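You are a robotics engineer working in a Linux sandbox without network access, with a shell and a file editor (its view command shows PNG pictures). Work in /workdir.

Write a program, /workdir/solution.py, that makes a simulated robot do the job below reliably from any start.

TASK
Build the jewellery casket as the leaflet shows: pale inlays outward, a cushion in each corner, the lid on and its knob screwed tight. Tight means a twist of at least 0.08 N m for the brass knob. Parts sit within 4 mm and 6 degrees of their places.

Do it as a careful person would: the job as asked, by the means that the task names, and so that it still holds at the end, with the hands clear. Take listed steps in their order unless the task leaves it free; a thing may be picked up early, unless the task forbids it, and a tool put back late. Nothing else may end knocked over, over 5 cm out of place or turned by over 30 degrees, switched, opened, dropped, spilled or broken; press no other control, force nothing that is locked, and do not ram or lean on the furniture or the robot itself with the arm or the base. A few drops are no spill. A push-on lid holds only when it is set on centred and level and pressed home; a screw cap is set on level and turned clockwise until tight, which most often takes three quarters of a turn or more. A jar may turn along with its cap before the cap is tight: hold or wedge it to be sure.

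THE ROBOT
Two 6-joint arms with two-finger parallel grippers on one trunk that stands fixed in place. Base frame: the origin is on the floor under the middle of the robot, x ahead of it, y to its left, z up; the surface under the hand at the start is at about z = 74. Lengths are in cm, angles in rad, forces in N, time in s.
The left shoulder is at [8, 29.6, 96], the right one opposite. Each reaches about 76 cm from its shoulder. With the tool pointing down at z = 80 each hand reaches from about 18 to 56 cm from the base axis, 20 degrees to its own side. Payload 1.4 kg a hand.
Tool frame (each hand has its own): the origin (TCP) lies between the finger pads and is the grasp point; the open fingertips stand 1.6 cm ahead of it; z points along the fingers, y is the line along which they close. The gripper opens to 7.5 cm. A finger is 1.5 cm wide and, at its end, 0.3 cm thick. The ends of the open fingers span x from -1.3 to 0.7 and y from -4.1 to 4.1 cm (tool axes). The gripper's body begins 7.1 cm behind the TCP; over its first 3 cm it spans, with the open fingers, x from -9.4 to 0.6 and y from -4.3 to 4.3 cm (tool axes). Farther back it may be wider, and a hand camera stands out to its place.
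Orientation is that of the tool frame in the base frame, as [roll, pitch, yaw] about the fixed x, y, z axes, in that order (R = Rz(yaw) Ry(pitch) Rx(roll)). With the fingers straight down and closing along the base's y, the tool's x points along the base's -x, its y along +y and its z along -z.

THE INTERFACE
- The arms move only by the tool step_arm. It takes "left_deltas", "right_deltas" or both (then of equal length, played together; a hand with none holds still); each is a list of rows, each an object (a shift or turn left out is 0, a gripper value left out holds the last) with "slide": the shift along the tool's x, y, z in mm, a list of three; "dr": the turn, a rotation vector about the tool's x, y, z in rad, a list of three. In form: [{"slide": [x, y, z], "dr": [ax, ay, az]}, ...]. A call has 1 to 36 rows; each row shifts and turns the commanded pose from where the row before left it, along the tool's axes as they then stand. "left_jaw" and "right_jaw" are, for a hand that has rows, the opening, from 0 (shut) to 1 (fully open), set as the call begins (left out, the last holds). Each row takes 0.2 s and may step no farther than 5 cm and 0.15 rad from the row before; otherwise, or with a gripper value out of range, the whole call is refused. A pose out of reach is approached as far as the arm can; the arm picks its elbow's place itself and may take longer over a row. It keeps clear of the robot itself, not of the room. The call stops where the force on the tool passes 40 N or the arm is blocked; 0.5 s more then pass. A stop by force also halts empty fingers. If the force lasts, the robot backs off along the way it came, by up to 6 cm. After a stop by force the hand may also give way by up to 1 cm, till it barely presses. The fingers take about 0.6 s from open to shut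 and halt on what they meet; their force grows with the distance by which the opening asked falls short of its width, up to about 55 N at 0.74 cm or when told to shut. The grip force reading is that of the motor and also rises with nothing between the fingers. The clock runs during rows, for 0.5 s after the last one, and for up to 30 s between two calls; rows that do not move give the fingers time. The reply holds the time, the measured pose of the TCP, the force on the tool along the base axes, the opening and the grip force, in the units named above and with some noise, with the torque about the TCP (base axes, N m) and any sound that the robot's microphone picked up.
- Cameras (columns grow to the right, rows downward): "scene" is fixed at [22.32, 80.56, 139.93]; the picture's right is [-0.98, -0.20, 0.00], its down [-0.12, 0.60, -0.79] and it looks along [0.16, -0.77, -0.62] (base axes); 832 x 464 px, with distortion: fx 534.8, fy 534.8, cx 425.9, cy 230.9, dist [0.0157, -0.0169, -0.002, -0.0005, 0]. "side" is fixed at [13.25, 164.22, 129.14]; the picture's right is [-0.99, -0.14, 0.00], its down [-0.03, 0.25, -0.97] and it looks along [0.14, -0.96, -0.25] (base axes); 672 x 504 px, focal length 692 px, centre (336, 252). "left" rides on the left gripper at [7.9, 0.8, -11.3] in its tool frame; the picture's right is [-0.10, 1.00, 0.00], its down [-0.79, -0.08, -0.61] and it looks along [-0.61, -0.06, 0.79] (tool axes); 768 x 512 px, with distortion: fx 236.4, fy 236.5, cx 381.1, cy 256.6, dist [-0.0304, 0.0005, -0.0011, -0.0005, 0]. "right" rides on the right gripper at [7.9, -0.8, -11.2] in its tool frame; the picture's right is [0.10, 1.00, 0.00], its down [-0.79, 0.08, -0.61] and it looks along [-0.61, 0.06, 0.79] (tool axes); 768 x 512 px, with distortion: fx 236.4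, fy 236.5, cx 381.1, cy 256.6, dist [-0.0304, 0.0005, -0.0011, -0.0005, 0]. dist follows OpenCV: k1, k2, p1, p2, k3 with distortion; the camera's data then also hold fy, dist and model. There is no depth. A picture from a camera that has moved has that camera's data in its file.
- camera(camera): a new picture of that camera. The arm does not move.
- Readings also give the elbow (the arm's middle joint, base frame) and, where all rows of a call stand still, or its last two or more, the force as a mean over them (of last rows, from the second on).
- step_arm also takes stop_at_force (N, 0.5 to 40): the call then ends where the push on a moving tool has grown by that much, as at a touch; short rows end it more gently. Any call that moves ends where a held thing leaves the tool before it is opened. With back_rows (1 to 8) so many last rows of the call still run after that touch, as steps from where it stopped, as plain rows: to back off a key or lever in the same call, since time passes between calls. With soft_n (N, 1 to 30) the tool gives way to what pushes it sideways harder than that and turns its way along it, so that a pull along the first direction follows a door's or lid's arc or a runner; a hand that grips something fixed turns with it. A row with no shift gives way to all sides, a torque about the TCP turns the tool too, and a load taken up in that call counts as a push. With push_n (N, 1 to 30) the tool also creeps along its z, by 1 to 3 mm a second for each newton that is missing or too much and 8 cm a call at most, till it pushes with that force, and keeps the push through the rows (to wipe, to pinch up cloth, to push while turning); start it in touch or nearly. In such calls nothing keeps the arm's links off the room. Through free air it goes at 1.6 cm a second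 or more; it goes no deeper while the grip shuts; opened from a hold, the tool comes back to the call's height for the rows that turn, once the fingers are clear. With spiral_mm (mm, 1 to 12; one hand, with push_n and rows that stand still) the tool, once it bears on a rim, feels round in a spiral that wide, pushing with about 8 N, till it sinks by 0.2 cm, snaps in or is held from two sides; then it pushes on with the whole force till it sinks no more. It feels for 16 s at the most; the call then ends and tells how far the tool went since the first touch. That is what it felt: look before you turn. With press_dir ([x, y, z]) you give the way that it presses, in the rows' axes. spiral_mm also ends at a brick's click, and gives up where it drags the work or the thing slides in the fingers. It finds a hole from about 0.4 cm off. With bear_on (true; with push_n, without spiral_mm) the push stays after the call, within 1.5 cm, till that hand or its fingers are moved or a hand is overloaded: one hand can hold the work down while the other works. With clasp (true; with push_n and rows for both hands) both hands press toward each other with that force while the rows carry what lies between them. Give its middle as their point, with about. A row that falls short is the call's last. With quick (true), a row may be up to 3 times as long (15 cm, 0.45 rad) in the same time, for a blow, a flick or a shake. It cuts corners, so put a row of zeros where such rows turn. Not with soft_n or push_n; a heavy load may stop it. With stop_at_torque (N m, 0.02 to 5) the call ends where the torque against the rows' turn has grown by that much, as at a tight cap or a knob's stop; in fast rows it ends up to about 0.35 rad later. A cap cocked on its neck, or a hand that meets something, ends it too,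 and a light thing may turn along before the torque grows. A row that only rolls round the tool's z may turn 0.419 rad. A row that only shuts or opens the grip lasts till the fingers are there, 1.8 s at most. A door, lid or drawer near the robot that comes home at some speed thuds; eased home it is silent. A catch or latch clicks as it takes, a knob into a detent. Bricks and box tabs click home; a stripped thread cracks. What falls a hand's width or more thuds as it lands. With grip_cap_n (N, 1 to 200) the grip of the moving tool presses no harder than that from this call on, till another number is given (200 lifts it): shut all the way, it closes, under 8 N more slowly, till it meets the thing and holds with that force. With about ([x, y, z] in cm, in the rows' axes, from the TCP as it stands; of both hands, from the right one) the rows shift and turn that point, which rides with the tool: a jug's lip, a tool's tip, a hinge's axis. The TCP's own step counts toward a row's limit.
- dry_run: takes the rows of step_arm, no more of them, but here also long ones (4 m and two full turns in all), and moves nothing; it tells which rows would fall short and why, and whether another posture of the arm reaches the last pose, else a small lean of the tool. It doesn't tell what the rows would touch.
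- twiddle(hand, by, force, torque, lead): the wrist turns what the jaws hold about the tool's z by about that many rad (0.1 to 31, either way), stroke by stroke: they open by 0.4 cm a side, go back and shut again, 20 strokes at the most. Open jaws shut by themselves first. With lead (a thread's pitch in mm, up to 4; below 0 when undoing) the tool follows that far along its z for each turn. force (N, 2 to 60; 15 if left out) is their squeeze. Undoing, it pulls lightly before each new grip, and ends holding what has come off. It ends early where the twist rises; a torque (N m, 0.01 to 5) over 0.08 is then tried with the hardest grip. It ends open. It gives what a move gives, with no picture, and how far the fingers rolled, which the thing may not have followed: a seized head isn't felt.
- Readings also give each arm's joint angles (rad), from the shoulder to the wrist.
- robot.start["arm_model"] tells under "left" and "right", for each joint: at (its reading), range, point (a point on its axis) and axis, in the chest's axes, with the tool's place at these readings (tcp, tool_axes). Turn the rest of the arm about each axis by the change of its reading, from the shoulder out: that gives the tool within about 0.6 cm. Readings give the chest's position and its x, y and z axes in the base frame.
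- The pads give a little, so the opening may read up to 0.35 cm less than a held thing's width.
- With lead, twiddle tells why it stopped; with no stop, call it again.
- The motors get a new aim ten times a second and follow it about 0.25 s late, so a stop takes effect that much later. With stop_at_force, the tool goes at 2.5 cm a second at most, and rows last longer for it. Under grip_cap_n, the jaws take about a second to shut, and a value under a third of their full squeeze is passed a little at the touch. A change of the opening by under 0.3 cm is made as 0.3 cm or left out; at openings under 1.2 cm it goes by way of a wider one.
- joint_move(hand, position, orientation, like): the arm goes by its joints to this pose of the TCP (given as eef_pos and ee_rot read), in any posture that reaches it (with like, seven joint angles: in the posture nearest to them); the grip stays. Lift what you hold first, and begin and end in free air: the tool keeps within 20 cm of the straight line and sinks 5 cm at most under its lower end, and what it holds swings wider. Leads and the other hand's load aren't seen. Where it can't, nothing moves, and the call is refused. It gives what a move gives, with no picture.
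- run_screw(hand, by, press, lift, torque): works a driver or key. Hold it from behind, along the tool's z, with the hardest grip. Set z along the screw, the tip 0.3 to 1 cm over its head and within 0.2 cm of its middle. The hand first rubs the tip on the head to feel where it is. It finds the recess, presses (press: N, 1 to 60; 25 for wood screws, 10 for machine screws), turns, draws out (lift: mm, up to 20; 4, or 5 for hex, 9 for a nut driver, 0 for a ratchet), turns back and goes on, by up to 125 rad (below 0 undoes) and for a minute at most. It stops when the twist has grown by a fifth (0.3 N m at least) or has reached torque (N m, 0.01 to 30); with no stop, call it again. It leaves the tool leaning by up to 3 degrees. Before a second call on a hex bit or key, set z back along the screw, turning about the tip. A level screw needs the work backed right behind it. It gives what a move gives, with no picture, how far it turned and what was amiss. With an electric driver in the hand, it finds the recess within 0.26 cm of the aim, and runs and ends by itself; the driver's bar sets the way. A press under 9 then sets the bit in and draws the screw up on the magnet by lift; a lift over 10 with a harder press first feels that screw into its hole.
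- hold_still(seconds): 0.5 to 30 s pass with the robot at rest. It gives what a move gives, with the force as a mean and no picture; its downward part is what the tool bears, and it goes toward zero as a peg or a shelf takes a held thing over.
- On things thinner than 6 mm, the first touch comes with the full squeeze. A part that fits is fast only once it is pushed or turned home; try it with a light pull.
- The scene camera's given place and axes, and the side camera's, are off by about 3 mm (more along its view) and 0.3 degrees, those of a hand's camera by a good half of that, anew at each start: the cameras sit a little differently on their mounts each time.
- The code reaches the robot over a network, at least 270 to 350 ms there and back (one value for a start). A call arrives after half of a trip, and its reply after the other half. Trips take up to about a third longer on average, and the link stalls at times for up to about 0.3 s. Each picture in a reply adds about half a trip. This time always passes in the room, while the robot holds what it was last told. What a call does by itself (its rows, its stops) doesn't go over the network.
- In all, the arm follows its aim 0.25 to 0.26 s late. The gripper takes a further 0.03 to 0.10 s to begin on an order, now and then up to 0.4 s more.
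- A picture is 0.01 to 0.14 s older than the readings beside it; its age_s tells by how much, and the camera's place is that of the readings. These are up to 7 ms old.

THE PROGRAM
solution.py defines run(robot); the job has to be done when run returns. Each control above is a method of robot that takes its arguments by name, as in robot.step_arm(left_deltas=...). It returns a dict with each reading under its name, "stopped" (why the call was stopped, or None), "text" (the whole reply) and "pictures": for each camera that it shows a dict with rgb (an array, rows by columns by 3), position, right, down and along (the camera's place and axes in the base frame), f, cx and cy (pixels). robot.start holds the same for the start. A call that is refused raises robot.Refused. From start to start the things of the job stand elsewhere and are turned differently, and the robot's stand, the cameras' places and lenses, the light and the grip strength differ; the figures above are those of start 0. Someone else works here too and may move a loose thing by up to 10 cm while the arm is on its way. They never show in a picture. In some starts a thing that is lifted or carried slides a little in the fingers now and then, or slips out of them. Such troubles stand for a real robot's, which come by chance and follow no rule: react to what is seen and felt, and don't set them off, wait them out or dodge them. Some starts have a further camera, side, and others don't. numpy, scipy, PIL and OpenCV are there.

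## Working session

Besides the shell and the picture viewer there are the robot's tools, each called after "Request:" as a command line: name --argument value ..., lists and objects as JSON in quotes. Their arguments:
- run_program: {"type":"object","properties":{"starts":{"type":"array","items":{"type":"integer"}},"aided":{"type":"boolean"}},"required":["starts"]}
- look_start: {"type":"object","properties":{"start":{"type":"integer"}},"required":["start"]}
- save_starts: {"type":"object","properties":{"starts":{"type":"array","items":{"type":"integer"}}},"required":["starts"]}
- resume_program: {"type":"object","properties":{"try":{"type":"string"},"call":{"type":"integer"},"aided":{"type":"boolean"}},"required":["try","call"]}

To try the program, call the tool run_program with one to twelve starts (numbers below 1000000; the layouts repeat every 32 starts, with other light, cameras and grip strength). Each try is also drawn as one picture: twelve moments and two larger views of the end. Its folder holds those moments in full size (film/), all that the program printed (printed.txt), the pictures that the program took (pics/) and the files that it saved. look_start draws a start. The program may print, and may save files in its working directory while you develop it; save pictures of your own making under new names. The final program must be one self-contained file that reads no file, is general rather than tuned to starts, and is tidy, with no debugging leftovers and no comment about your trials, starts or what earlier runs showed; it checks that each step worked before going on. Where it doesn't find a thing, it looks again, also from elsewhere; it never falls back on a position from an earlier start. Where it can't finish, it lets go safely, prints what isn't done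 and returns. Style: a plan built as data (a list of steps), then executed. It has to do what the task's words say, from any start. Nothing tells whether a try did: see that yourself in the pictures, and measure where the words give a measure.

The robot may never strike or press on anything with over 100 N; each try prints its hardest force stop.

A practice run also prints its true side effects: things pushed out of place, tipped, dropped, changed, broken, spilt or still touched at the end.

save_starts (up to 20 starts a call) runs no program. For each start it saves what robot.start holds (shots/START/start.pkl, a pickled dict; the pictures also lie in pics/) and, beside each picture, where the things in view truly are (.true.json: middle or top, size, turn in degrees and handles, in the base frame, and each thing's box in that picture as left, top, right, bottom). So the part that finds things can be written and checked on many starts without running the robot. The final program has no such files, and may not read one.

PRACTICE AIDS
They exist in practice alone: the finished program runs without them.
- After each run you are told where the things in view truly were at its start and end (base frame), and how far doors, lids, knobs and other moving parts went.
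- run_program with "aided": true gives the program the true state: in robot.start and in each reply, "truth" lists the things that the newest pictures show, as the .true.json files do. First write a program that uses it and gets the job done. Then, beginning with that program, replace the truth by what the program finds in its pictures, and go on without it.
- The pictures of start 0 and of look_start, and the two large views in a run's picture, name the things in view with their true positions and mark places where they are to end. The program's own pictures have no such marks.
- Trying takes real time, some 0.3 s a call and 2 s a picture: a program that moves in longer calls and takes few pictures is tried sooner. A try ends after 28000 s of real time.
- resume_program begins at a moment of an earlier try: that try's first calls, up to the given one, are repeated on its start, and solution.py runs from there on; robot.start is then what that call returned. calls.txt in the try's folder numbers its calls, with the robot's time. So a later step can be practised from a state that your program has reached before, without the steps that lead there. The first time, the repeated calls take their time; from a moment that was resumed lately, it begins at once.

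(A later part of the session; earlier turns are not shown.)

```bash
cd /workdir; cat src/work.py
```

```text
from plan import *

# ---------------------------------------------------------------- taking and placing parts

CLEARANCE = 0.055
# How far a held part may have shifted and turned in the fingers between two looks.
IN_HAND = [0.06, 0.04, 0.05, 0.006, 0.01, 0.008]
# The grip under which the fingers slip round a tight knob, and the twist that shows it to be tight (N, N m).
TWIST_GRIP, TIGHT = 16, 0.11


class Search:
    """Where a seat may truly be against where it is seen: across, along and turned, in its own frame."""

    def __init__(self, half):
        self.half = half
        spread = np.array([0.04, 0.04, min(0.025 / half[1], 0.015)])
        self.guesses = np.random.default_rng(0).standard_t(3, (1500, 3)) * spread
        self.weight = np.ones(len(self.guesses))

    def chance(self, tried, blur):
        """For each attempt and each guess, how likely the part is to go in."""
        off = np.abs(tried[:, None] - self.guesses)
        excess = off[..., :2] + off[..., 2:] * self.half[::-1] - CLEARANCE
        return (0.5 - 0.5 * np.tanh(excess / blur)).prod(-1)

    def best(self):
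        options = self.guesses[:300] * (1, 1, 0.7)
        return options[(self.chance(options, 0.04) @ self.weight).argmax()]

    def blocked(self, tried):
        self.weight *= 1 - 0.85 * self.chance(tried[None], 0.025)[0]


def fit_in_place(body, views, bodies, sigma, prior=None):
    """Fits a part that should be at rest close to a known pose; gives how well the views bear it out."""
    align(body, views, bodies, [body], sigma, (6, 3, 2), prior)
    return merit(body, views, bodies)


def hides_felt(view, body, bodies):
    """Whether the felt that lies behind a body is indeed hidden."""
    lo, hi = body.shape.bounds
    P, eye = apply(body.T, lo + (hi - lo) * grid(*[np.arange(0.15, 0.9, 0.1)] * 3)), view.T[:3, 3]
    P, others = P[view.shows(P)], [b for b in bodies if b is not body]
    length, material, _, _ = cast(others, eye, P - eye)
    P = P[(material == FELT) & (length > 1)]
    return len(P) < 20 or view.sample(view.project(P)[None], felt_and_velvet(view))[0, :, 0].mean() < 0.55


def inspect(hand, body):
    """Looks at a part from close by, and puts its pose right."""
    world, before, view = hand.world, body.T, hand.look()
    if body.name in STREWN:
        refine(body, [view], world.bodies, span=0.45 if view.sure else 1.35)
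        if body.merit < 0.1:
            body.T = before
            refine(body, [view], world.bodies, resting_poses(world.S, body), 1.35)
        there = body.merit > 0.03 or agreement(body, [view], world.bodies)[1] < 15
    else:
        sigma = [0.1, 0.1, 0.01, 0.002, 0.002 if body.shape is LID else 0.03, 0.02]
        body.merit = fit_in_place(body, [view], world.bodies, sigma)
        there = hides_felt(view, body, world.bodies)
    note('inspect', body.name, there, body.merit, body.margin, agreement(body, [view], world.bodies)[1], twist(before, body.T) * MM, body=body)  # dev
    if not there:
        world.bodies.remove(body)
        raise Trouble(f'the {body.name} is not where it was seen')
    if body.merit < 0.03:
        body.T = before
    distance, angle = apart(before, body.T)
    if distance > 1.5 or angle > 0.3:
        raise Replan(f'the {body.name} lies otherwise than it seemed')


def fit_held(hand, sigma):
    """Looks how the held part lies in the hand; sigma is along and about the tool's axes at the pads."""
    check_grip(hand)
    body, bodies, views = hand.held, hand.world.bodies, [hand.look(), hand.overview()]
    tool, pad = views[0].tool, inv(hand.grip) @ PAD
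    R, before = pad[:3, :3], body.T
    root = np.block([[R, np.cross(pad[:3, 3], R.T).T], [np.zeros((3, 3)), R]]) * sigma
    fit_in_place(body, views, bodies, root)
    near, (score, count) = body.T, agreement(body, views, bodies)
    slides = grid((-0.1, 0, 0.1), (0,), (0,)) @ tool[:3, :3].T
    slides = (slides[:, None] - np.arange(0.1, 1.3, 0.08)[:, None] * unit(Z - tool[2, 1] * tool[:3, 1])).reshape(-1, 3)
    best_fit(body, views, bodies, [before], slides, root)
    gain = agreement(body, views, bodies)[0][0] - score[0]
    note('held', score[0], count, twist(hand.grip @ pad, inv(tool) @ near @ pad) * MM, 'gain', gain, twist(near, body.T)[:3] * 10)  # dev
    if gain < 2.5 + 0.03 * count:
        body.T = near
    else: note('EVENT', 'slid', score[0], count, gain, twist(near, body.T) * MM)  # dev
    note('heldpose', body=body)  # dev
    hand.grip = inv(tool) @ body.T
    return views


def pick(hand, body, pinch):
    """Takes a part and lifts it clear."""
    kind = KINDS[body.name]

    def goal():
        pose = skewed(body.T, pinch, body.skew)
        lean, cost = stance(hand, kind, pose, pinch, (0, 1.5), pinch[:3, 3])
        if np.isinf(cost):
            raise Unreachable(f'the {body.name} is out of reach that way')
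        return leant(hand, pose, (pinch @ PAD)[:3, 3], lean) @ pinch

    hand.commands(hand.route(goal()))
    hand.rebase()
    hand.travel(hand.raised(goal()), jaw=kind.opening + 2 * abs(body.skew))
    inspect(hand, body)
    hand.go(hand.raised(goal(), apply(body.T, body.shape.P)[:, 2].max() + 0.5), step=1.2)
    inspect(hand, body)
    T = goal()
    hand.go(shifted(T, 0.2 * (body.name == 'lid') * Z), step=0.8)
    hand.nudge(T, within=0.1, landing=False)
    if body.name == 'lid' or hand.tool[2, 3] < T[2, 3] - 0.25:
        hand.swing(T[2, 3] - hand.tool[2, 3] - 0.35 * (body.name == 'lid'), np.eye(4))
        hand.relax()
    hand.look()
    pad, lean = inv(hand.tool) @ body.T @ pinch @ PAD, apart(body.T @ pinch, T)[1]
    if kind.thin and lean > 3 * DEG:
        # A hard grip would wedge a leaning board in its slot: it is drawn out lightly first.
        hand.set_jaw(0, 3)
        outward = unit((T[:3, 2] - body.T[:3, :3] @ pinch[:3, 2]) * (1, 1, 0))
        hand.go(shifted(hand.tool, 1.8 * Z + 0.25 * outward), step=0.06, free=False)
        note('drawn', lean / DEG, hand.gap, hand.squeeze)  # dev
    hand.set_jaw(0, kind.force)
    if not kind.fits(hand.gap):
        hand.set_jaw(kind.opening)
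        raise Trouble(f'the fingers did not close on the {body.name}')
    squared = frame(pad[:3, 3] * (1, 0, 1), ry(np.arctan2(pad[0, 2], pad[2, 2])))
    hand.hold(body, squared @ inv(pinch @ PAD))
    hand.go(shifted(hand.tool, 1.5 * Z), step=0.5, free=False)
    hand.rise()
    fit_held(hand, [0.1, 0.05, 0.08 + lean / 2, 0.01, 0.01, 0.015])


def aim(hand, seat, level, views):
    """The seat as the parts that take the held one at that level truly stand."""
    world, gates = hand.world, KINDS[hand.held.name].gates
    _, name, points = ([gates[0]] + [gate for gate in gates if gate[0] > level - 0.4])[-1]
    if not name:
        return seat
    points, shifts = apply(seat, np.c_[points, np.full(len(points), gates[0][0])]), []
    for point in points:
        host = min(world.fitted(name), key=lambda b: np.linalg.norm(b.middle() - point))
        if views[0].sure:
            fit_in_place(host, views, world.bodies, [0.03, 0.03, 0.005, 0.003, 0.003, 0.1 / host.shape.bounds[1, 1] / 4], host.T)
        shifts.append(apply(host.T @ inv(host.seat), point) - point)
    arms, shifts = (points - points.mean(0)) * (1, 1, 0), np.array(shifts) * (1, 1, 0)
    turn = np.cross(arms, shifts)[:, 2].sum() / ((arms ** 2).sum() + 1e-6)
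    note('aim', name, shifts[:, :2].ravel() * 10, turn / DEG)  # dev
    return twisted(seat, np.r_[shifts.mean(0), 0, 0, turn])


def height(hand, seat):
    """How far the highest end of the held part's lower edge is above the seat."""
    ends = hand.held.shape.bounds[1, 1] * np.array([-Y, Y])
    return apply(hand.tool @ hand.grip, ends)[:, 2].max() - seat[2, 3]


def check_grip(hand):
    """Makes sure that the fingers still have what they took."""
    body = hand.held
    if hand.gap < KINDS[body.name].width and not KINDS[body.name].fits(hand.gap):
        hand.held, hand.load = None, np.zeros(3)
        hand.world.bodies.remove(body)
        raise Trouble(f'the {body.name} has slipped from the fingers')


def sink(hand, seat, rider):
    """Lowers the held part into its seat for as long as it follows; gives the height at which it stays."""
    for _ in range(8):
        level = max(height(hand, seat) - 1.4, -0.45)
        hand.go(shifted(seat, level * Z) @ inv(rider), step=0.3, free=False)
        note('sink', level, height(hand, seat), hand.force)  # dev
        if level < -0.4 or height(hand, seat) > level + 0.6:
            break
    hand.look(learn=False)
    return hand.held.T[2, 3] - seat[2, 3]


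def hover(hand, seat, level, slant):
    """Brings the held part just over a level above its seat; gives the seat as it is seen from there."""
    for _ in range(2):
        J = hand.chain.jacobian(hand.q, hand.grip[:3, 3])
        hand.go(shifted(seat, level * Z + 0.6 * J[:3, 1] / J[2, 1]) @ inv(hand.grip @ slant), step=0.4)
        target = aim(hand, seat, level, fit_held(hand, IN_HAND))
        if apart(hand.held.T @ slant, shifted(target, level * Z))[0] < 1.5:
            break
    return target


def insert(hand, seat):
    """Feels the held part into its seat: sets it down where the seat most likely is, till it goes in."""
    body, kind = hand.held, KINDS[hand.held.name]
    level, half = kind.gates[0][0], body.shape.bounds[1, :2] if body.name != 'post' else np.full(2, 0.43)
    lean, _ = stance(hand, kind, seat, inv(hand.grip), (0, level + 0.8), np.zeros(3))
    slant = inv(leant(hand, seat, np.zeros(3), lean)) @ seat
    hand.travel(shifted(seat, (level + 1.6) * Z) @ inv(hand.grip @ slant))
    fit_held(hand, IN_HAND)
    search, drift, target, misfits = Search(half), np.zeros(3), None, 0
    note('insert', body.name, 'lean', lean / DEG, 'q', hand.q)  # dev
    for attempt in range(40):
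        if target is None or attempt % 6 == 0:
            target = hover(hand, seat, level, slant)
        entry, rider, wish = shifted(target, level * Z), hand.grip @ slant, search.best()
        x, y, yaw = wish - drift
        hand.nudge(entry @ frame((x, y, 0), rz(yaw)), rider, 0.03 + 0.002 * half[1], half[1])
        hand.swing(-height(hand, entry) - 0.7, rider)
        check_grip(hand)
        read = twist(np.eye(4), inv(entry) @ hand.tool @ rider)  # dev
        view = hand.look(learn=False)
        landed = twist(np.eye(4), inv(entry) @ view.tool @ rider)
        note('landed', 'wish', wish * (10, 10, 57), 'seen', landed * MM, 'read', read[:3] * 10, body=body)  # dev
        before = height(hand, entry)
        if landed[2] > -0.3:
            hand.swing(-1.5, rider)
        given = before - height(hand, entry)
        entered = given > 0.22 or landed[2] - given < -0.3
        left = sink(hand, target, rider) if entered else level + landed[2]
        note('pushed', given * 10)  # dev
        if entered: note('sunk', attempt, left * 10, twist(np.eye(4), inv(target) @ body.T) * MM, body=body)  # dev
        if left < 0.15 or lean > 0 and left < level - 0.45:
            return left
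        if abs(left - level) > 0.35:
            hand.go(shifted(hand.tool, max(level + 0.8 - left, 0.6) * Z), step=0.3, free=False)
            target, misfits = None, misfits + 1
            if misfits > 4:
                break
        search.blocked(landed[[0, 1, 5]])
        drift += (landed[[0, 1, 5]] - wish).clip(-0.15, 0.15) / min(attempt + 2, 4)
    raise Trouble(f'the {body.name} does not go in')


def lower(hand, T):
    """Brings the held part down to a pose that needs no feeling for."""
    hand.travel(shifted(T, 1.5 * Z) @ inv(hand.grip))
    fit_held(hand, IN_HAND)
    hand.go(shifted(T, 0.5 * Z) @ inv(hand.grip), step=0.4)
    hand.nudge(T, hand.grip, 0.07)
    hand.swing(-height(hand, T) - 0.1, hand.grip)


def start_thread(hand, seat):
    """Lets the held knob down over its stud and gives it a first turn."""
    level = KINDS['knob'].gates[0][0]
    hand.travel(shifted(seat, (level + 1.6) * Z) @ inv(hand.grip))
    fit_held(hand, IN_HAND)
    for x, y in (0, 0), (0.2, 0), (-0.2, 0), (0, 0.2), (0, -0.2), (0, 0):
        target = hover(hand, seat, level, np.eye(4))
        hand.nudge(shifted(target, (x, y, level)), hand.grip, 0.05)
        hand.swing(-height(hand, target) - 0.5, hand.grip)
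        hand.look(learn=False)
        note('landed', twist(target, hand.held.T) * MM, body=hand.held)  # dev
        if hand.held.T[2, 3] < target[2, 3] + level - 0.07:
            turns = [target @ frame(0.2 * Z, rz(-angle * DEG)) @ inv(hand.grip) for angle in range(5, 46, 5)]
            return hand.follow([T for T in turns if strain(hand, T) < np.inf] or turns[:1], free=False)
    raise Trouble('the knob does not go onto its stud')


def knob_height(hand, knob):
    """Looks how high the knob stands on its stud."""
    world, view = hand.world, hand.look()
    lid, = world.fitted('lid')
    lid.T = frame((*lid.T[:2, 3], lid.seat[2, 3]), rz(heading(lid.T)))
    fit_in_place(lid, [view], world.bodies, [0.2, 0.2, 0.01, 0.002, 0.002, 0.04])
    knob.T = lid.T @ frame((LID_TOP + 0.25) * Z)
    knob.merit = fit_in_place(knob, [view], world.bodies, [0.03, 0.03, 0.4, 0.01, 0.01, 0.01])
    note('knob', (knob.T[2, 3] - lid.T[2, 3] - LID_TOP) * 10, knob.merit, 'lid', merit(lid, [view], world.bodies), twist(lid.seat, lid.T) * MM, body=knob)  # dev
    return knob.T[2, 3] - lid.T[2, 3] - LID_TOP


def best_stroke(hands, knob):
    """The hand that turns the knob most easily, its pinch, and the angles at which a stroke begins and ends."""
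    world, options = hands[0].world, []
    axis, cloud = frame(knob.T[:3, 3]), world.cloud(knob.T[:3, 3], [knob], 25)
    for hand, pinch in product(hands, pinches([2.05 * Z], [0], range(0, 46, 5), (0, 0, 1.1))):
        ring = [axis @ frame(R=rz(angle * DEG)) @ pinch for angle in range(-180, 181, 15)]
        costs = [strain(hand, shifted(T, Z)) for T in ring]
        costs = [cost if cost < 20 and min(world.room(T, 2.4, 3.6, cloud)) > 0.3 else np.inf for cost, T in zip(costs, ring)]
        options += [(max(costs[k:k + n + 1]) + 12 * (1 + pinch[2, 2]) + 24 / n, hand, pinch, 15 * (k + n) - 180, 15 * k - 180)
                    for n in range(2, 9) for k in range(25 - n)]
    cost, *stroke = min(options, key=lambda option: option[0])
    if np.isinf(cost):
        raise Trouble('no hand can turn the knob')
    return stroke


def screw(hand, knob, pinch, first, last):
    """Turns the knob clockwise, stroke by stroke, till it is down and has twice stood up to the twist."""
    lid, = hand.world.fitted('lid')

    def poses(start, end, step=4):
        axis = frame((*(lid.T[:2, 3] + lid.seat[:2, 3]) / 2, lid.seat[2, 3] + LID_TOP))
        return [axis @ frame(R=rz(angle * DEG)) @ pinch for angle in np.linspace(start, end, 2 + abs(end - start) // step)[1:]]

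    note('screw', hand.side, np.arccos(-pinch[2, 2]) / DEG, first, last)  # dev
    hand.travel(shifted(poses(first, first)[0], 2.2 * Z), jaw=3.6)
    knob_height(hand, knob)
    hand.go(poses(first, first)[0], step=0.6)
    start, twists, held, down = first, [], 0, 0
    for k in range(13 * 360 // (first - last)):
        if k % 5 == 4:
            hand.rebase()
        gap = knob_height(hand, knob)
        down += (first - last) * (gap < 0.05 and knob.merit > 0.1)
        if gap < 0.16 and held > 1 or down > 900:
            return
        hand.set_jaw(0, TWIST_GRIP)
        if not KINDS['knob'].fits(hand.gap):
            raise Trouble('the fingers did not close on the knob')
        hand.follow(poses(start, last), free=False)
        twists.append(hand.reply[hand.side + '_torque'][2])
        held = held + 1 if len(twists) > 2 and twists[-1] > np.median(twists[:-1]) + TIGHT else 0
        note('stroke', len(twists), twists[-1], held, hand.gap, hand.squeeze, (hand.command - hand.q)[5] * 1e3, hand.force)  # dev
        hand.relax()
        hand.set_jaw(3.6)
        start = last + 30 if held else first
        hand.follow(poses(last, start, 7))
    raise Trouble('the knob does not get tight')


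def check_lid(hand, lid):
    """Looks whether the lid still sits well; if not, it finds how it lies and counts it as loose."""
    world, views, seat = hand.world, [hand.look(), hand.overview()], lid.seat
    starts = [shifted(seat, z * Z) @ frame(R=rz(yaw * DEG)) for z, turns in ((0, range(-6, 7, 3)), (0.5, range(-30, 10, 3)))
              for yaw in turns]
    worth = fit_in_place(lid, views, world.bodies, [0.3, 0.3, 0.1, 0.01, 0.01, 0.05])
    if worth < 0.15:
        best_fit(lid, views, world.bodies, starts, grid(*[np.arange(-2, 2.1, 0.2)] * 2, (0,)), [0.2, 0.2, 0.2, 0.03, 0.03, 0.03])
    off = twist(seat, lid.T)
    note('lid', worth, merit(lid, views, world.bodies), off * MM, body=lid)  # dev
    if np.hypot(*off[:2]) > 0.22 or abs(off[5]) > 3.5 * DEG or off[2] > 0.2:
        lid.seat = None


def settle(hand, body, target):
    """Looks where a part that was let go at a target has come to rest; tells whether it is there."""
    world, views = hand.world, [hand.look(), hand.overview()]
    body.T = target
    worth, near = fit_in_place(body, views, world.bodies, [0.15, 0.15, 0.02, 0.005, 0.005, 0.05]), body.T
    score, count = agreement(body, views, world.bodies)
    shifts = grid(*[np.arange(-0.3, 0.31, 0.15)] * 2, np.arange(0.3, KINDS[body.name].gates[0][0] + 0.4, 0.15))
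    best_fit(body, views, world.bodies, [target], shifts, [0.15, 0.15, 0.15, 0.03, 0.03, 0.05])
    gain = agreement(body, views, world.bodies)[0][0] - score[0]
    note('left', body.name, worth, count, twist(target, near) * MM, 'gain', gain, twist(target, body.T) * MM)  # dev
    if gain < 8 + 90 * max(worth, 0) or body.T[2, 3] < target[2, 3] + 0.25:
        body.T = near
    note('leftpose', body=body)  # dev
    return body.T is near


def place(move):
    """Puts the held part at its target, lets go, and checks that it stays there."""
    hand, body, target = move.hand, move.body, move.target
    kind, left = KINDS[body.name], 0
    if not move.final:
        lower(hand, shifted(target, -0.1 * Z))
    elif body.name == 'cushion':
        tool = target @ inv(hand.grip)
        lower(hand, shifted(target, (RIM_Z - 0.1 - apply(tool, hand_corners(hand.gap))[:, 2].min()) * Z))
    elif body.name == 'knob':
        start_thread(hand, target)
    else:
        left = insert(hand, target)
    if left > 0.15:
        # The board leans in the mouth of its grooves: pushed upright between loose fingers, it slides down.
        across, sine = target[:3, 0], abs(body.T[:3, 2] @ target[:3, 0])
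        way = across * ((target[:3, 3] - apply(hand.tool, PAD[:3, 3])) @ across)
        hand.let_go(kind.width + 0.45 + 1.7 * sine)
        hand.go(shifted(hand.tool, way + 0.3 * unit(way)), step=0.15)
        hand.set_jaw(kind.opening)
    else:
        hand.let_go(kind.opening - 0.7 * move.final)
    hand.rise(hand.world.ceiling() + 0.5)
    if body.name == 'knob' and move.final:
        if knob_height(hand, body) > 0.75 or body.merit < 0.05:
            raise Trouble('the knob has not stayed on its stud')
    elif not settle(hand, body, target):
        raise Trouble(f'the {body.name} has not gone all the way down')
    if move.final:
        body.seat = target


def haul(hand, T, shift):
    """Takes the mat by its holed strip at T and slides it, pulling as hard as that turns out to take."""
    world = hand.world
    hand.rebase()
    hand.travel(hand.raised(T), jaw=4.4)
    for goal in hand.raised(T, STRIP_Z + 0.6), T:
        hand.look()
        hand.go(goal, step=0.8)
    hand.set_jaw(0)
    start = hand.tool
    try:
        for _ in range(45):
            done = (hand.tool - start)[:3, 3] * (1, 1, 0)
            step = (shift - done) * min(1, 1.5 / np.linalg.norm(shift - done))
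            if (shift - done) @ unit(shift) < 0.4 or not 2.3 < hand.gap < 3.5 or np.linalg.norm(hand.load) > 30:
                break
            hand.follow(between(shifted(start, done), shifted(start, done + step), 0.3), free=False)
            hand.load = hand.load + 1.3 * (done + step - (hand.tool - start)[:3, 3]) * (1, 1, 0)
            note('hauled', twist(start, hand.tool) * MM, hand.load, hand.force, hand.gap)  # dev
    finally:
        world.move_bench(shifted(world.S, (hand.tool - start)[:3, 3] * (1, 1, 0)))
        hand.load = np.zeros(3)
        hand.relax()
        hand.set_jaw(4.4)
        hand.rise()


def track_bench(hand, pivot):
    """Looks with the fixed camera how the mat has turned about the point that it was slid by."""
    world, view = hand.world, hand.overview(aligned=False)
    guess, sigma = world.S, [0.5, 0.5, 0.001, 0.0001, 0.0001, 0.03]
    starts = [frame(pivot, rz(angle * DEG)) @ frame(-pivot) @ guess for angle in np.arange(-15, 15.1, 1.5)]
    best_fit(world.bench, [view], [world.table, world.bench], starts, grid(*[np.arange(-1.2, 1.3, 0.3)] * 2, (0,)), sigma)
    for _ in range(2):
        world.move_bench(frame(world.bench.T[:3, 3] * (1, 1, 0), rz(heading(world.bench.T))))
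        share, count = align(world.bench, [view], world.bodies, [world.bench], sigma, (3, 2))
    world.move_bench(frame(world.bench.T[:3, 3] * (1, 1, 0), rz(heading(world.bench.T))))
    note('tracked', share, count, twist(guess, world.S) * MM, 'S', world.S[:2, 3], heading(world.S) / DEG)  # dev
    if share < 0.4:
        raise Trouble('the mat is not seen where it should be')


def put_down(hand):
    """Stands the held part on bare felt, wherever the hand does so most easily."""
    body, world = hand.held, hand.world
    check_grip(hand)

    def awkwardness(T):
        tool = T @ inv(hand.grip)
        room, above = world.room(tool, hand.gap, KINDS[body.name].opening, world.cloud(T[:3, 3], [body]))
        return strain(hand, tool) + strain(hand, shifted(tool, 2 * Z)) + 30 * (room < 0.15 or above < 0.1)

    spots = free_spots(world, body, [frame(R=rz(yaw * DEG)) for yaw in range(0, 360, 45)])
    if not spots:
        raise Trouble(f'there is no room to set the {body.name} down')
    place(Move(hand, body, 0, min(spots, key=awkwardness), False))
```

```bash
cd /workdir; cat src/kit.py src/find.py src/room.py
```

```text
from solid import *

# ---------------------------------------------------------------- the kit
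# The bench frame has its origin on the floor under the middle of the casket's base.

TABLE_Z, MAT_Z, FLOOR_Z, RIM_Z = 74.0, 75.1, 76.7, 81.7
TABLE_EDGE, MAT_X, MAT_Y = -24.7, (-20.5, 11.5), 37.0
HOLE_X, HOLE_Y, SLOT_Y = 5.6, 8.0, 2.6
POST_HALF, POST_TALL, TENON_TALL = 0.89, 6.25, 1.25
PANEL_HALF, PANEL_TALL, DIVIDER_HALF, DIVIDER_TALL = 0.35, 5.0, 0.2, 3.4
STRIP_X, STRIP_Z, STRIP_HOLES = -15.5, 76.4, (-7.5, -2.0, 3.5, 9.0)
RACK_X, RACK_PITCH, RACK_Y, RACK_Z = 8.4, 4.3, 24.5, 76.08
LID_REST, LID_PLUG, LID_TOP, STUD_TOP = (3.7, -25.0, 76.5), 0.62, 1.28, 2.0
CUSHION_HALF, CUSHION_TALL = 2.15, 2.8
CORNERS = ((1, 1), (-1, 1), (-1, -1), (1, -1))


def panel_shape(half_length, grooves):
    """Lies along y with its inlay facing -x and its origin in the middle of its lower edge."""
    voids = [box((0.06, 1), (y - 0.255, y + 0.255), 9) for y in grooves]
    return Shape(cut(box(PANEL_HALF, half_length, (0, PANEL_TALL), WALNUT), *voids)
                 + [box((-PANEL_HALF, -0.3), half_length - 1.58, (1.76, 3.27), MAPLE)])


def divider_shape(half_length, slots, slot_z):
    voids = [box(1, (y - 0.255, y + 0.255), slot_z) for y in slots]
    return Shape(cut(box(DIVIDER_HALF, half_length, (0, DIVIDER_TALL), MAPLE), *voids))


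# A post has its origin at the tip of its tenon and its grooves in the faces toward -x and -y.
POST = Shape(cut(box(POST_HALF, POST_HALF, (TENON_TALL, POST_TALL), WALNUT),
                 box((-2, -0.5), 0.4, 9), box(0.4, (-2, -0.5), 9))
             + [box(0.43, 0.43, (0, TENON_TALL), WALNUT)], 0.3)
LONG_PANEL = panel_shape(7.44, (-SLOT_Y, SLOT_Y))
SHORT_PANEL = panel_shape(5.04, (0,))
LONG_DIVIDER = divider_shape(7.88, (-SLOT_Y, SLOT_Y), (1.67, 9))
CROSS_DIVIDER = divider_shape(5.48, (0,), (-9, 1.73))
RACKED = (LONG_PANEL, LONG_PANEL, SHORT_PANEL, SHORT_PANEL, LONG_DIVIDER, CROSS_DIVIDER, CROSS_DIVIDER)
LID = Shape([box(4.6, 7.0, (0, LID_PLUG), WALNUT), box(6.76, 9.19, (LID_PLUG, LID_TOP), WALNUT),
             box(4.21, 6.6, (LID_TOP - 0.05, LID_TOP), MAPLE)])
CUSHION = Shape([box(*half, (0, CUSHION_TALL), VELVET) for half in ((2.1, 1.1), (1.1, 2.1), (1.75, 1.75))],
                skins=[turned([(2.05, 0), (2.17, 0.3), (2.17, 2.55), (2.0, 2.85)], 3.3)])
KNOB = Shape([box(*half, (1.3, 2.5), BRASS) for half in ((1.15, 0.55), (0.55, 1.15), (0.9, 0.9))]
             + [box(0.55, 0.55, (0, 1.3), BRASS)],
             skins=[turned([(1.22, 1.32), (1.22, 2.24), (0.85, 2.6), (0.36, 2.85)]), turned([(0.7, 0), (0.7, 1.32)])])
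# The leaflet has its origin in the middle of its lower edge and leans back toward +x.
LEAFLET = Shape([box((0, 0.3), 21.2, (0, 30.5), PAPER)], 0.2)
LEAFLET_LEAN = 28 * DEG
# The shelf that the robot's arms stand on, in the base frame.
PLATFORM = Shape([box((-8, 16.5), 46, (80, 85.3), STEEL)], 0.4)


def bench_shape():
    """The mat, and what is fixed on it: base, cleats, holed strip and rack."""
    boxes = [box(MAT_X, MAT_Y, (TABLE_Z, 75.03), BEECH),
             box((MAT_X[0] + 0.74, MAT_X[1] - 0.74), MAT_Y - 0.73, (74.5, 75.15), FELT)]
    holes = [box((a * HOLE_X - 0.47, a * HOLE_X + 0.47), (b * HOLE_Y - 0.47, b * HOLE_Y + 0.47), 99)
             for a, b in CORNERS]
    boxes += cut(box(7.19, 9.59, (MAT_Z, FLOOR_Z), WALNUT), *holes)
    boxes.append(box(5.0, 6.9, (FLOOR_Z - 0.1, FLOOR_Z), VELVET))
    for a in (-1, 1):
        boxes += [box((a * 7.27, a * 8.25), 4.99, (MAT_Z, 75.87), BEECH),
                  box(3.49, (a * 9.67, a * 10.65), (MAT_Z, 75.87), BEECH)]
    holes = [box((STRIP_X - 0.48, STRIP_X + 0.48), (y - 0.48, y + 0.48), 99) for y in STRIP_HOLES]
    boxes += cut(box((STRIP_X - 1.41, STRIP_X + 1.41), (-8.91, 10.41), (MAT_Z, STRIP_Z), BEECH), *holes)
    for k, shape in enumerate(RACKED):
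        middle, half = np.array([RACK_X - k * RACK_PITCH, RACK_Y]), shape.bounds[1, :2]
        outer, inner = half + (0.54, 0.6), half + 0.05
        boxes += cut(box(*zip(middle - outer, middle + outer), (MAT_Z, RACK_Z), BEECH),
                     box(*zip(middle - inner, middle + inner), 99))
    return Shape(boxes)


BENCH = bench_shape()
# The table, in the frame in which the bench is first found.
TABLE_TOP = Shape([box((TABLE_EDGE, 150), 150, (70, TABLE_Z), TABLE)])
from itertools import islice, product
from see import *

# ---------------------------------------------------------------- finding things

STREWN = {'cushion': 4, 'knob': 1, 'post': 4}


def kit_as_laid_out(S):
    """The bench at S with the panels and dividers in their rack and the lid on its rest."""
    names = ('long panel',) * 2 + ('short panel',) * 2 + ('long divider',) + ('cross divider',) * 2
    racked = [Body(name, shape, S @ frame((RACK_X - k * RACK_PITCH, RACK_Y, MAT_Z)), True)
              for k, (name, shape) in enumerate(zip(names, RACKED))]
    return [Body('table', TABLE_TOP, S), Body('bench', BENCH, S, True), *racked, Body('lid', LID, S @ frame(LID_REST), True)]


def find_bench(view):
    """The bench frame as a fixed camera sees it, or None."""
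    ground = np.c_[grid(np.arange(-26, 18, 1.5), np.arange(-42, 43, 1.5))]
    length, mat, _, _ = cast(kit_as_laid_out(np.eye(4)), 1e3 * Z, np.c_[ground, np.full(len(ground), MAT_Z - 1e3)])
    P = np.c_[ground, 1e3 + length * (MAT_Z - 1e3)]
    want = np.stack([np.select([mat == FELT, mat == TABLE], [1, -1], -0.3),
                     np.select([mat == VELVET, mat == WALNUT], [6, -3], 0)], 1)
    maps = cv2.GaussianBlur(felt_and_velvet(view), (0, 0), 2)
    maps = np.pad(maps[1:-1, 1:-1], ((1, 1), (1, 1), (0, 0))).astype(np.float32)

    def pose(x):
        return frame((x[0], x[1], 0), rz(x[2]))

    def score(x):
        return (view.sample(view.project(apply(pose(x), P))[None], maps)[0] * want).sum()

    best = max(grid(np.arange(30, 72, 2.5), np.arange(-25, 26, 2.5), (-0.15, 0, 0.15)), key=score)
    for step in (1, 0.5, 0.2):
        best = max(best + grid(*[np.arange(-2, 3) * step * unit_ for unit_ in (1, 1, 0.04)]), key=score)
    bodies = kit_as_laid_out(pose(best))
    view.T = view.told
    share, count = align(view, [view], bodies, bodies[1:], [1, 1, 1, 0.01, 0.01, 0.01], (10, 6, 3, 2))
    S = view.told @ inv(view.T) @ pose(best)
    eye = view.told[:3, 3]
    centre = eye + (apply(S, MAT_Z * Z) - eye) * (MAT_Z - eye[2]) / (apply(S, MAT_Z * Z) - eye)[2]
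    return pose((*centre[:2], heading(S))) if share > 0.45 and count > 200 else None


def ramp(x, zero, one):
    return np.clip((x - zero) / (one - zero), 0, 1)


def ground(S, P):
    """Height of the table, the mat or the casket's base under points."""
    x, y, _ = apply(inv(S), P).T
    on_mat = (x > MAT_X[0]) & (x < MAT_X[1]) & (np.abs(y) < MAT_Y)
    return np.select([(np.abs(x) < 7.2) & (np.abs(y) < 9.6), on_mat], [FLOOR_Z, MAT_Z], TABLE_Z)


def clues(view, bodies):
    """At half size: how far each pixel speaks for an unknown post, cushion, knob or paper, and its known depth."""
    h, w = view.h // 2, view.w // 2
    uv = grid(np.arange(h), np.arange(w))[:, ::-1] * 2 + 0.5
    free = ~view.mask[:2 * h:2, :2 * w:2]
    depth, mat = np.zeros((h, w), np.float32), np.full((h, w), UNKNOWN)
    depth[free], hit, _, normal = cast(bodies, view.T[:3, 3], view.rays(uv[free.ravel()]))
    mat[free] = np.where(np.isin(hit, (BEECH, MAPLE)) & (normal[:, 2] < 0.5) | (hit == STEEL), WALNUT, hit)
    level = np.log(cv2.resize(view.rgb[:2 * h, :2 * w], (w, h), interpolation=cv2.INTER_AREA) + 8.)
    if (mat == FELT).sum() < 200:
        return np.zeros((h, w, 5), np.float32)
    level -= np.median(level[mat == FELT], 0)
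    red, yellow, light = level[..., 0] - level[..., 1], level[..., 1] - level[..., 2], level.mean(2)

    def near(*materials):
        return cv2.dilate(np.isin(mat, materials).astype(np.uint8), np.ones((3, 3)))

    velvet = ramp(red - yellow, 0.6, 0.9)
    dark = np.maximum(ramp(light - 1.5 * red, -0.45, -0.85), 1 - near(TABLE, BEECH, MAPLE, PAPER, UNKNOWN))
    brass = ramp(yellow - 0.8 * red + 0.15 * np.minimum(light + 0.3, 0), 0.03, 0.2) * ramp(red, 0.05, 0.15)
    walnut = ramp(red, 0.1, 0.22) * ramp(red + yellow, 0.1, 0.25) * (1 - velvet) * dark
    walnut *= 1 - brass * ramp(light, -0.8, -0.4)
    paper = ramp(yellow + red, 0.2, 0.08) * ramp(red, 0.05, 0.1) * ramp(light, -0.6, -0.3)
    maps = [match * (1 - near(material)) * (1 - 0.3 * near(PAPER, UNKNOWN)) - (1 - match) * doubt for match, material, doubt
            in ((walnut, WALNUT, 1), (velvet, VELVET, 1), (brass, BRASS, 0.4), (paper, UNKNOWN, 1))]
    return np.dstack([*maps, depth]).astype(np.float32)


def support(sights, P, kind):
    """From -1 to 1: how well the views agree that the points are filled by that kind of thing."""
    flat, total, weight = P.reshape(-1, 3), 0, 0.8
    for view, maps in sights:
        C = apply(inv(view.T), flat)
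        u, v = np.round((view.pixels(C).T - 0.5) / 2).astype(int)
        inside = (u >= 0) & (v >= 0) & (u < maps.shape[1]) & (v < maps.shape[0]) & (np.abs(C[:, 0]) < 2 * C[:, 2])
        found = maps[v * inside, u * inside]
        seen = inside & (found[:, -1] > C[:, 2] - 0.3)
        total, weight = total + found[:, kind] * seen, weight + seen * np.maximum(np.abs(found[:, kind]), 0.3)
    return (total / weight).reshape(P.shape[:-1])


def find_leaflet(S, views, bodies):
    """The leaflet, where its lower part shows as paper against the table."""
    sights = [(view, clues(view, bodies)) for view in views]
    sheet = grid((0,), np.arange(-20, 21, 2.), (0.4, 1, 2, 4, 7, 10))

    def pose(x):
        return S @ frame((x[0], x[1], TABLE_Z), rz(x[2]) @ ry(LEAFLET_LEAN))

    def best_of(options):
        return options[support(sights, np.array([apply(pose(x), points) for x in options]), 3).dot(weight).argmax()]

    around = np.vstack([grid((0,), (-23, -22, 22, 23), (0.4, 1, 2, 4, 7, 10)),
                        grid((-1, -2), np.arange(-20, 21, 2.), (0,)) @ ry(LEAFLET_LEAN)])
    points, weight = np.vstack([sheet, around]), np.r_[np.ones(len(sheet)), -np.ones(len(around))]
    best = best_of(grid(np.arange(13, 28, 1.), np.arange(-21, 22, 3.), np.arange(-0.4, 0.41, 0.05)))
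    for step in (1, 0.4):
        best = best_of(best + grid(*[np.arange(-3, 4) * step * scale for scale in (0.6, 1.2, 0.03)]))
    return Body('leaflet', LEAFLET, pose(best))


def candidates(S, sights, bodies, name):
    """Yields the likeliest poses of unknown things of that name, each with a score."""
    cell, heights = 0.3, np.arange(0.8, 6, 0.7)
    table = next(b.T for b in bodies if b.name == 'table')
    area = grid((TABLE_EDGE - 1, 24), (-48, 48), (0,))
    lo, hi = np.sort(np.vstack([area, apply(inv(S) @ table, area)]), 0)[[0, -1]]
    xs, ys = np.arange(max(lo[0], 16.6 - S[0, 3]), hi[0], cell), np.arange(lo[1], hi[1], cell)
    P = apply(S, grid(xs, ys, (0,)))
    P[:, 2] = ground(S, P)
    P, layers = P.reshape(len(xs), len(ys), 3), {}

    def filled(points, least=-1):
        """For each place on the ground, the mean support at these points about it."""
        total = 0
        for x, y, z in points:
            k = np.abs(heights - z).argmin()
            if k not in layers:
                layer = support(sights, P + heights[k] * Z, ('post', 'cushion', 'knob').index(name))
                for leaflet in (b for b in bodies if b.name == 'leaflet'):
                    behind, along, _ = np.moveaxis(apply(inv(leaflet.T), P + heights[k] * Z), -1, 0)
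                    layer[(behind > -0.5) & (np.abs(along) < 21)] = -0.3
                layers[k] = np.pad(cv2.blur(layer.astype(np.float32), (3, 3)), 16)
            i, j = 16 + round(x / cell), 16 + round(y / cell)
            total = total + layers[k][i:i + len(xs), j:j + len(ys)].clip(least)
        return total / len(points)

    if name == 'post':
        poses = [np.eye(4)] + [frame(z * Z, rz(yaw) @ ry(tilt * DEG)) @ frame(-3.3 * Z)
                               for z, tilt in ((POST_HALF, 90), (1.9, 90), (2.5, 60))
                               for yaw in np.arange(12 if tilt == 90 else 24) * np.pi / 12]
        core, around = grid((0,), (0,), (1.5, 2.5, 3.5, 4.5, 5.5)), grid((0,), (-1.9, 1.9), (1.5, 3.5, 5.5))
        scores = [np.minimum(filled(apply(T, core[:3])), filled(apply(T, core[2:]))) - 0.1 * (T[2, 3] > 1 or T[2, 2] > 0.1)
                  - filled(np.vstack([apply(T, around), apply(T, around @ rz(np.pi / 2))[3:]]), 0) for T in poses]
        scores[0] += 0.2
    else:
        inner, outer, levels = (1.5, 3.6, (0.8, 2.2)) if name == 'cushion' else (0.8, 2.4, (1.5, 2.2))
        poses = [np.eye(4)]
        scores = [filled(turned([(r, z) for r in (inner / 2, inner) for z in levels])[::5])
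                  - filled(turned([(outer, z) for z in levels])[::4], 0)]
    borne = (apply(inv(table), P)[..., 0] > TABLE_EDGE + 0.3) | (P[..., 2] > TABLE_Z)
    scores = np.array([cv2.GaussianBlur(score, (0, 0), 1) for score in scores]) * borne
    while scores.max() > 0.05:
        k, i, j = np.unravel_index(scores.argmax(), scores.shape)
        yield frame(P[i, j], S[:3, :3]) @ poses[k], scores.max()
        reach = {'post': 3.4 if k else 2, 'cushion': 3.8, 'knob': 2.5}[name]
        scores[:, np.linalg.norm(P - P[i, j], axis=2) < reach] = 0


def overlaps(body, others):
    """Whether the core of a body would lie inside, or right against, any of the others."""
    bounds = body.shape.bounds
    core = apply(body.T, bounds.mean(0) + grid(*[(-0.3, 0, 0.3)] * 3) * np.maximum(bounds[1] - bounds[0], 2.4))
    return any((b.shape.material(apply(inv(b.T), core)) != AIR).mean() > 0.2 for b in others)


def upright(T):
    return T[2, 2] > 0.9


def resting_poses(S, body):
    """The ways that a thing which was only roughly found may lie."""
    T = body.T
    if body.name == 'post' and not upright(T):
        middle = frame(3.3 * Z)
        ends = [T, T @ frame(6.6 * Z, rx(np.pi))][:1 + (T[2, 2] < 0.3)]
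        return [end @ middle @ frame(R=rx(a)) @ inv(middle) for end in ends for a in (-0.1, 0, 0.1)]
    rim = apply(T, turned([(3.2, 0)]))
    if body.name != 'cushion':
        return [frame((*T[:2, 3], z), T[:3, :3]) @ frame(R=rz(a)) for z in set(ground(S, (rim + T[:3, 3]) / 2))
                for a in (np.arange(4) * np.pi / 8 if body.name == 'post' else (0,))]
    fall = ((ground(S, rim).mean() - ground(S, rim))[:, None] * (rim - T[:3, 3])).sum(0)
    leans = [T]
    if fall.any():
        leans.append(frame(np.r_[T[:2, 3], 74.8], expm(0.4 * unit(np.cross(Z, fall))) @ T[:3, :3]))
    return [lean @ frame(R=rz(a)) for lean in leans for a in np.arange(5) * np.pi / 10]


def turn_by_grooves(post, views, bodies):
    """Turns a post about its axis by quarters till its grooves are where the views have uneven faces."""
    across, votes = (-0.66, 0.66, -0.24, 0, 0.24), np.zeros(4)
    others = [b for b in bodies if b is not post]
    patches = [(grid((-POST_HALF,), across, np.arange(2, 5.8, 0.6)), -X), (grid((-0.74, -0.66), across, (POST_TALL,)), Z)]
    for k, view, (patch, normal) in product(range(4), views, patches):
        T, eye = post.T @ frame(R=rz(k * np.pi / 2)), view.T[:3, 3]
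        P = apply(T, patch)
        facing = unit(eye - P.mean(0)) @ T[:3, :3] @ normal
        if facing > 0.3 and view.shows(P).all() and (cast(others, eye, P - eye)[0] > 1).all():
            uv, rim = view.project(P), np.abs(patch[:, 1]) > 0.5
            tones = tone(view.sample(uv[None])[0])
            middle = [tones[patch[:, 1] == a].mean(0) - tones[rim].mean(0) for a in across[2:]]
            size = np.linalg.norm(uv[patch[:, 1] == across[0]] - uv[patch[:, 1] == across[1]], axis=1).mean()
            votes[k] += ramp(size, 3, 15) * facing * (ramp(np.linalg.norm(middle, axis=1).mean(), 0.02, 0.25) - 0.25)
    k = (votes + np.roll(votes, -1)).argmax()
    post.T, post.margin = post.T @ frame(R=rz(k * np.pi / 2)), np.abs(votes[:2] - votes[2:]).min()


def refine(body, views, bodies, starts=None, span=0.3):
    """Fits a strewn thing to the views, from the best of some poses and of shifts within a span."""
    views = [view for view in views if view.shows(apply(body.T, grid(*body.shape.bounds.T))).any()]
    sigma = {'post': [0.4, 0.4, 0.03, 0.004, 0.004, 0.3] if upright(body.T) else [0.3, 0.3, 0.5, 0.12, 0.12, 0.05],
             'cushion': [0.5, 0.5, 0.3, 0.2, 0.2, 0.3], 'knob': [0.4, 0.4, 0.03, 0.02, 0.02, 0.01]}[body.name]
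    best_fit(body, views, bodies, starts or [body.T], grid(*[np.arange(-span, span + 0.01, 0.15)] * 2, (0,)), sigma)
    if body.name == 'post':
        turn_by_grooves(body, views, bodies)
        align(body, views, bodies, [body], sigma, (2,))
    body.merit = merit(body, views, bodies)


def find_loose(S, views, bodies, name, shape, count):
    """Up to so many things of that name that the views show and that are not among the bodies yet."""
    sights, found = [(view, clues(view, bodies)) for view in views], []
    for T, score in islice(candidates(S, sights, bodies, name), 2 * count + 3):
        body = Body(name, shape, T)
        if score < 0.1 or len(found) >= count and score + 0.8 < found[count - 1][0]:
            break
        known = bodies + [b for _, b in found]
        refine(body, views, known + [body], resting_poses(S, body), 1.35)
        note('candidate', name, score, body.merit, body.margin, apply(inv(S), body.middle()), body.T[2, 2], overlaps(body, known))  # dev
        if body.merit > 0.04 and not overlaps(body, known):
            found = sorted(found + [(score + 2.5 * body.merit, body)], key=lambda f: -f[0])
    return [body for _, body in found[:count]]
from find import *
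from arm import *

# ---------------------------------------------------------------- room for the hand

# The gripper's plate, its body, the camera and the camera's bracket, in the tool frame.
HOUSING = np.array([box((-9.4, 0.8), 5, (-10.1, -5.7))[:2], box((-8.4, 0.8), 4, (-20, -10))[:2],
                    box((5.7, 10.1), 3, (-13.5, -9.1))[:2], box((0, 8), 2, (-13, -10.5))[:2]])
# The points of the hand that the controller keeps away from the robot's own body.
GUARDED = np.array([(9.4, 0, -11.3), (7.9, 0, -15), (-8.6, 0, -11), *grid((-9.4, 0), (-5.2, 5.2), (-4.3,)),
                    *grid((0,), (-3.5, 3.5), (1.5,))])


def hand_corners(gap):
    """The outermost points of the hand, in the tool frame."""
    fingers = [grid(s[1:3], side * (gap / 2 + s[3:]), s[:1]) for s in FINGER for side in (-1, 1)]
    return np.vstack(fingers + [grid(*bounds.T) for bounds in HOUSING])


def outside(excess):
    """Signed distance from a box, given how far points lie beyond it along each axis."""
    return np.linalg.norm(np.maximum(excess, 0), axis=-1) + np.minimum(excess.max(-1), 0)


def hand_distance(P, shut, wide):
    """How far points in the tool frame are from the hand while its gap goes from shut to wide."""
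    x, y, z = P[:, 0], np.abs(P[:, 1]), P[:, 2]
    least, most, inner, outer = (np.interp(-z, -FINGER[:, 0], column) for column in FINGER.T[1:])
    excess = np.stack([np.maximum(0.7 * (least - x), x - most), np.maximum(z - FINGER[0, 0], FINGER[-1, 0] - z),
                       np.maximum(shut / 2 + inner - y, y - wide / 2 - outer)], 1)
    housing = np.maximum(HOUSING[:, :1] - P, P - HOUSING[:, 1:])
    return np.minimum(outside(excess), 0.6 * outside(housing).min(0))


def body_distance(T):
    """About how far a hand at T is from being held back by the platform or an arm's foot."""
    x, y, z = apply(T, GUARDED).T
    return min(outside(np.c_[x - 17.1, np.abs(y) - 46, z - 86.2]).min(),
               outside(np.c_[np.hypot(x - 6, np.abs(y) - 30) - 6.7, z - 103]).min())


class World:
    """What is known of the bench and of the things on it."""

    def __init__(self, S):
        self.S, self.bodies = S, [*kit_as_laid_out(S), Body('platform', PLATFORM, np.eye(4))]
        self.table, self.bench = self.bodies[:2]
        self.hands, self.scene = [], None

    def parts(self):
        return [b for b in self.bodies if b.name not in ('table', 'bench', 'platform', 'leaflet')]

    def rides(self, body):
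        """Whether a part stands safely on the mat."""
        x, y, _ = apply(inv(self.S), body.middle())
        return apply(body.T, body.shape.P)[:, 2].min() > MAT_Z - 0.5 and MAT_X[0] + 0.9 < x < MAT_X[1] and abs(y) < MAT_Y - 0.3

    def move_bench(self, S):
        """Takes note that the mat has come to lie at S, with all that rides on it."""
        for body in filter(self.rides, self.parts()):
            body.T, body.barred = S @ inv(self.S) @ body.T, []
            body.seat = None if body.seat is None else S @ inv(self.S) @ body.seat
        self.S = self.bench.T = S

    def loose(self, name):
        return [b for b in self.bodies if b.name == name and b.seat is None]

    def fitted(self, name):
        return [b for b in self.bodies if b.name == name and b.seat is not None]

    def ceiling(self):
        """A height at which a hand passes over all the parts that stand about."""
        parts = [b for b in self.parts() if all(b is not hand.held for hand in self.hands)]
        return 1.6 + max([RIM_Z] + [b.T[2, 3] + b.shape.bounds[1, 2] + 0.8 * (b.shape is LID) + 1.8 * (b.name == 'lid with knob')
                                    for b in parts if b.T[2, 2] > 0.5])

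    def cloud(self, about, without=(), within=17):
        """Points on whatever stands near a place."""
        P = np.vstack([apply(b.T, b.shape.P) for b in self.bodies if b not in without])
        return P[(np.linalg.norm(P[:, :2] - about[:2], axis=1) < within) & (P[:, 2] > TABLE_Z + 0.5)]

    def room(self, T, shut, wide, cloud):
        """The least distance of the hand from things as it comes straight down to T, and from the ground."""
        corners = apply(T, hand_corners(wide))
        cloud = cloud[cloud[:, 2] > corners[:, 2].min() - 1.2]
        P = np.vstack([apply(inv(T), cloud[cloud[:, 2] - lift > corners[:, 2].min() - 1.2] - lift * Z)
                       for lift in (0, 1.2, 2.4, 3.6, 5)])
        return hand_distance(P, shut, wide).min(initial=1.2), (corners[:, 2] - ground(self.S, corners)).min()
```

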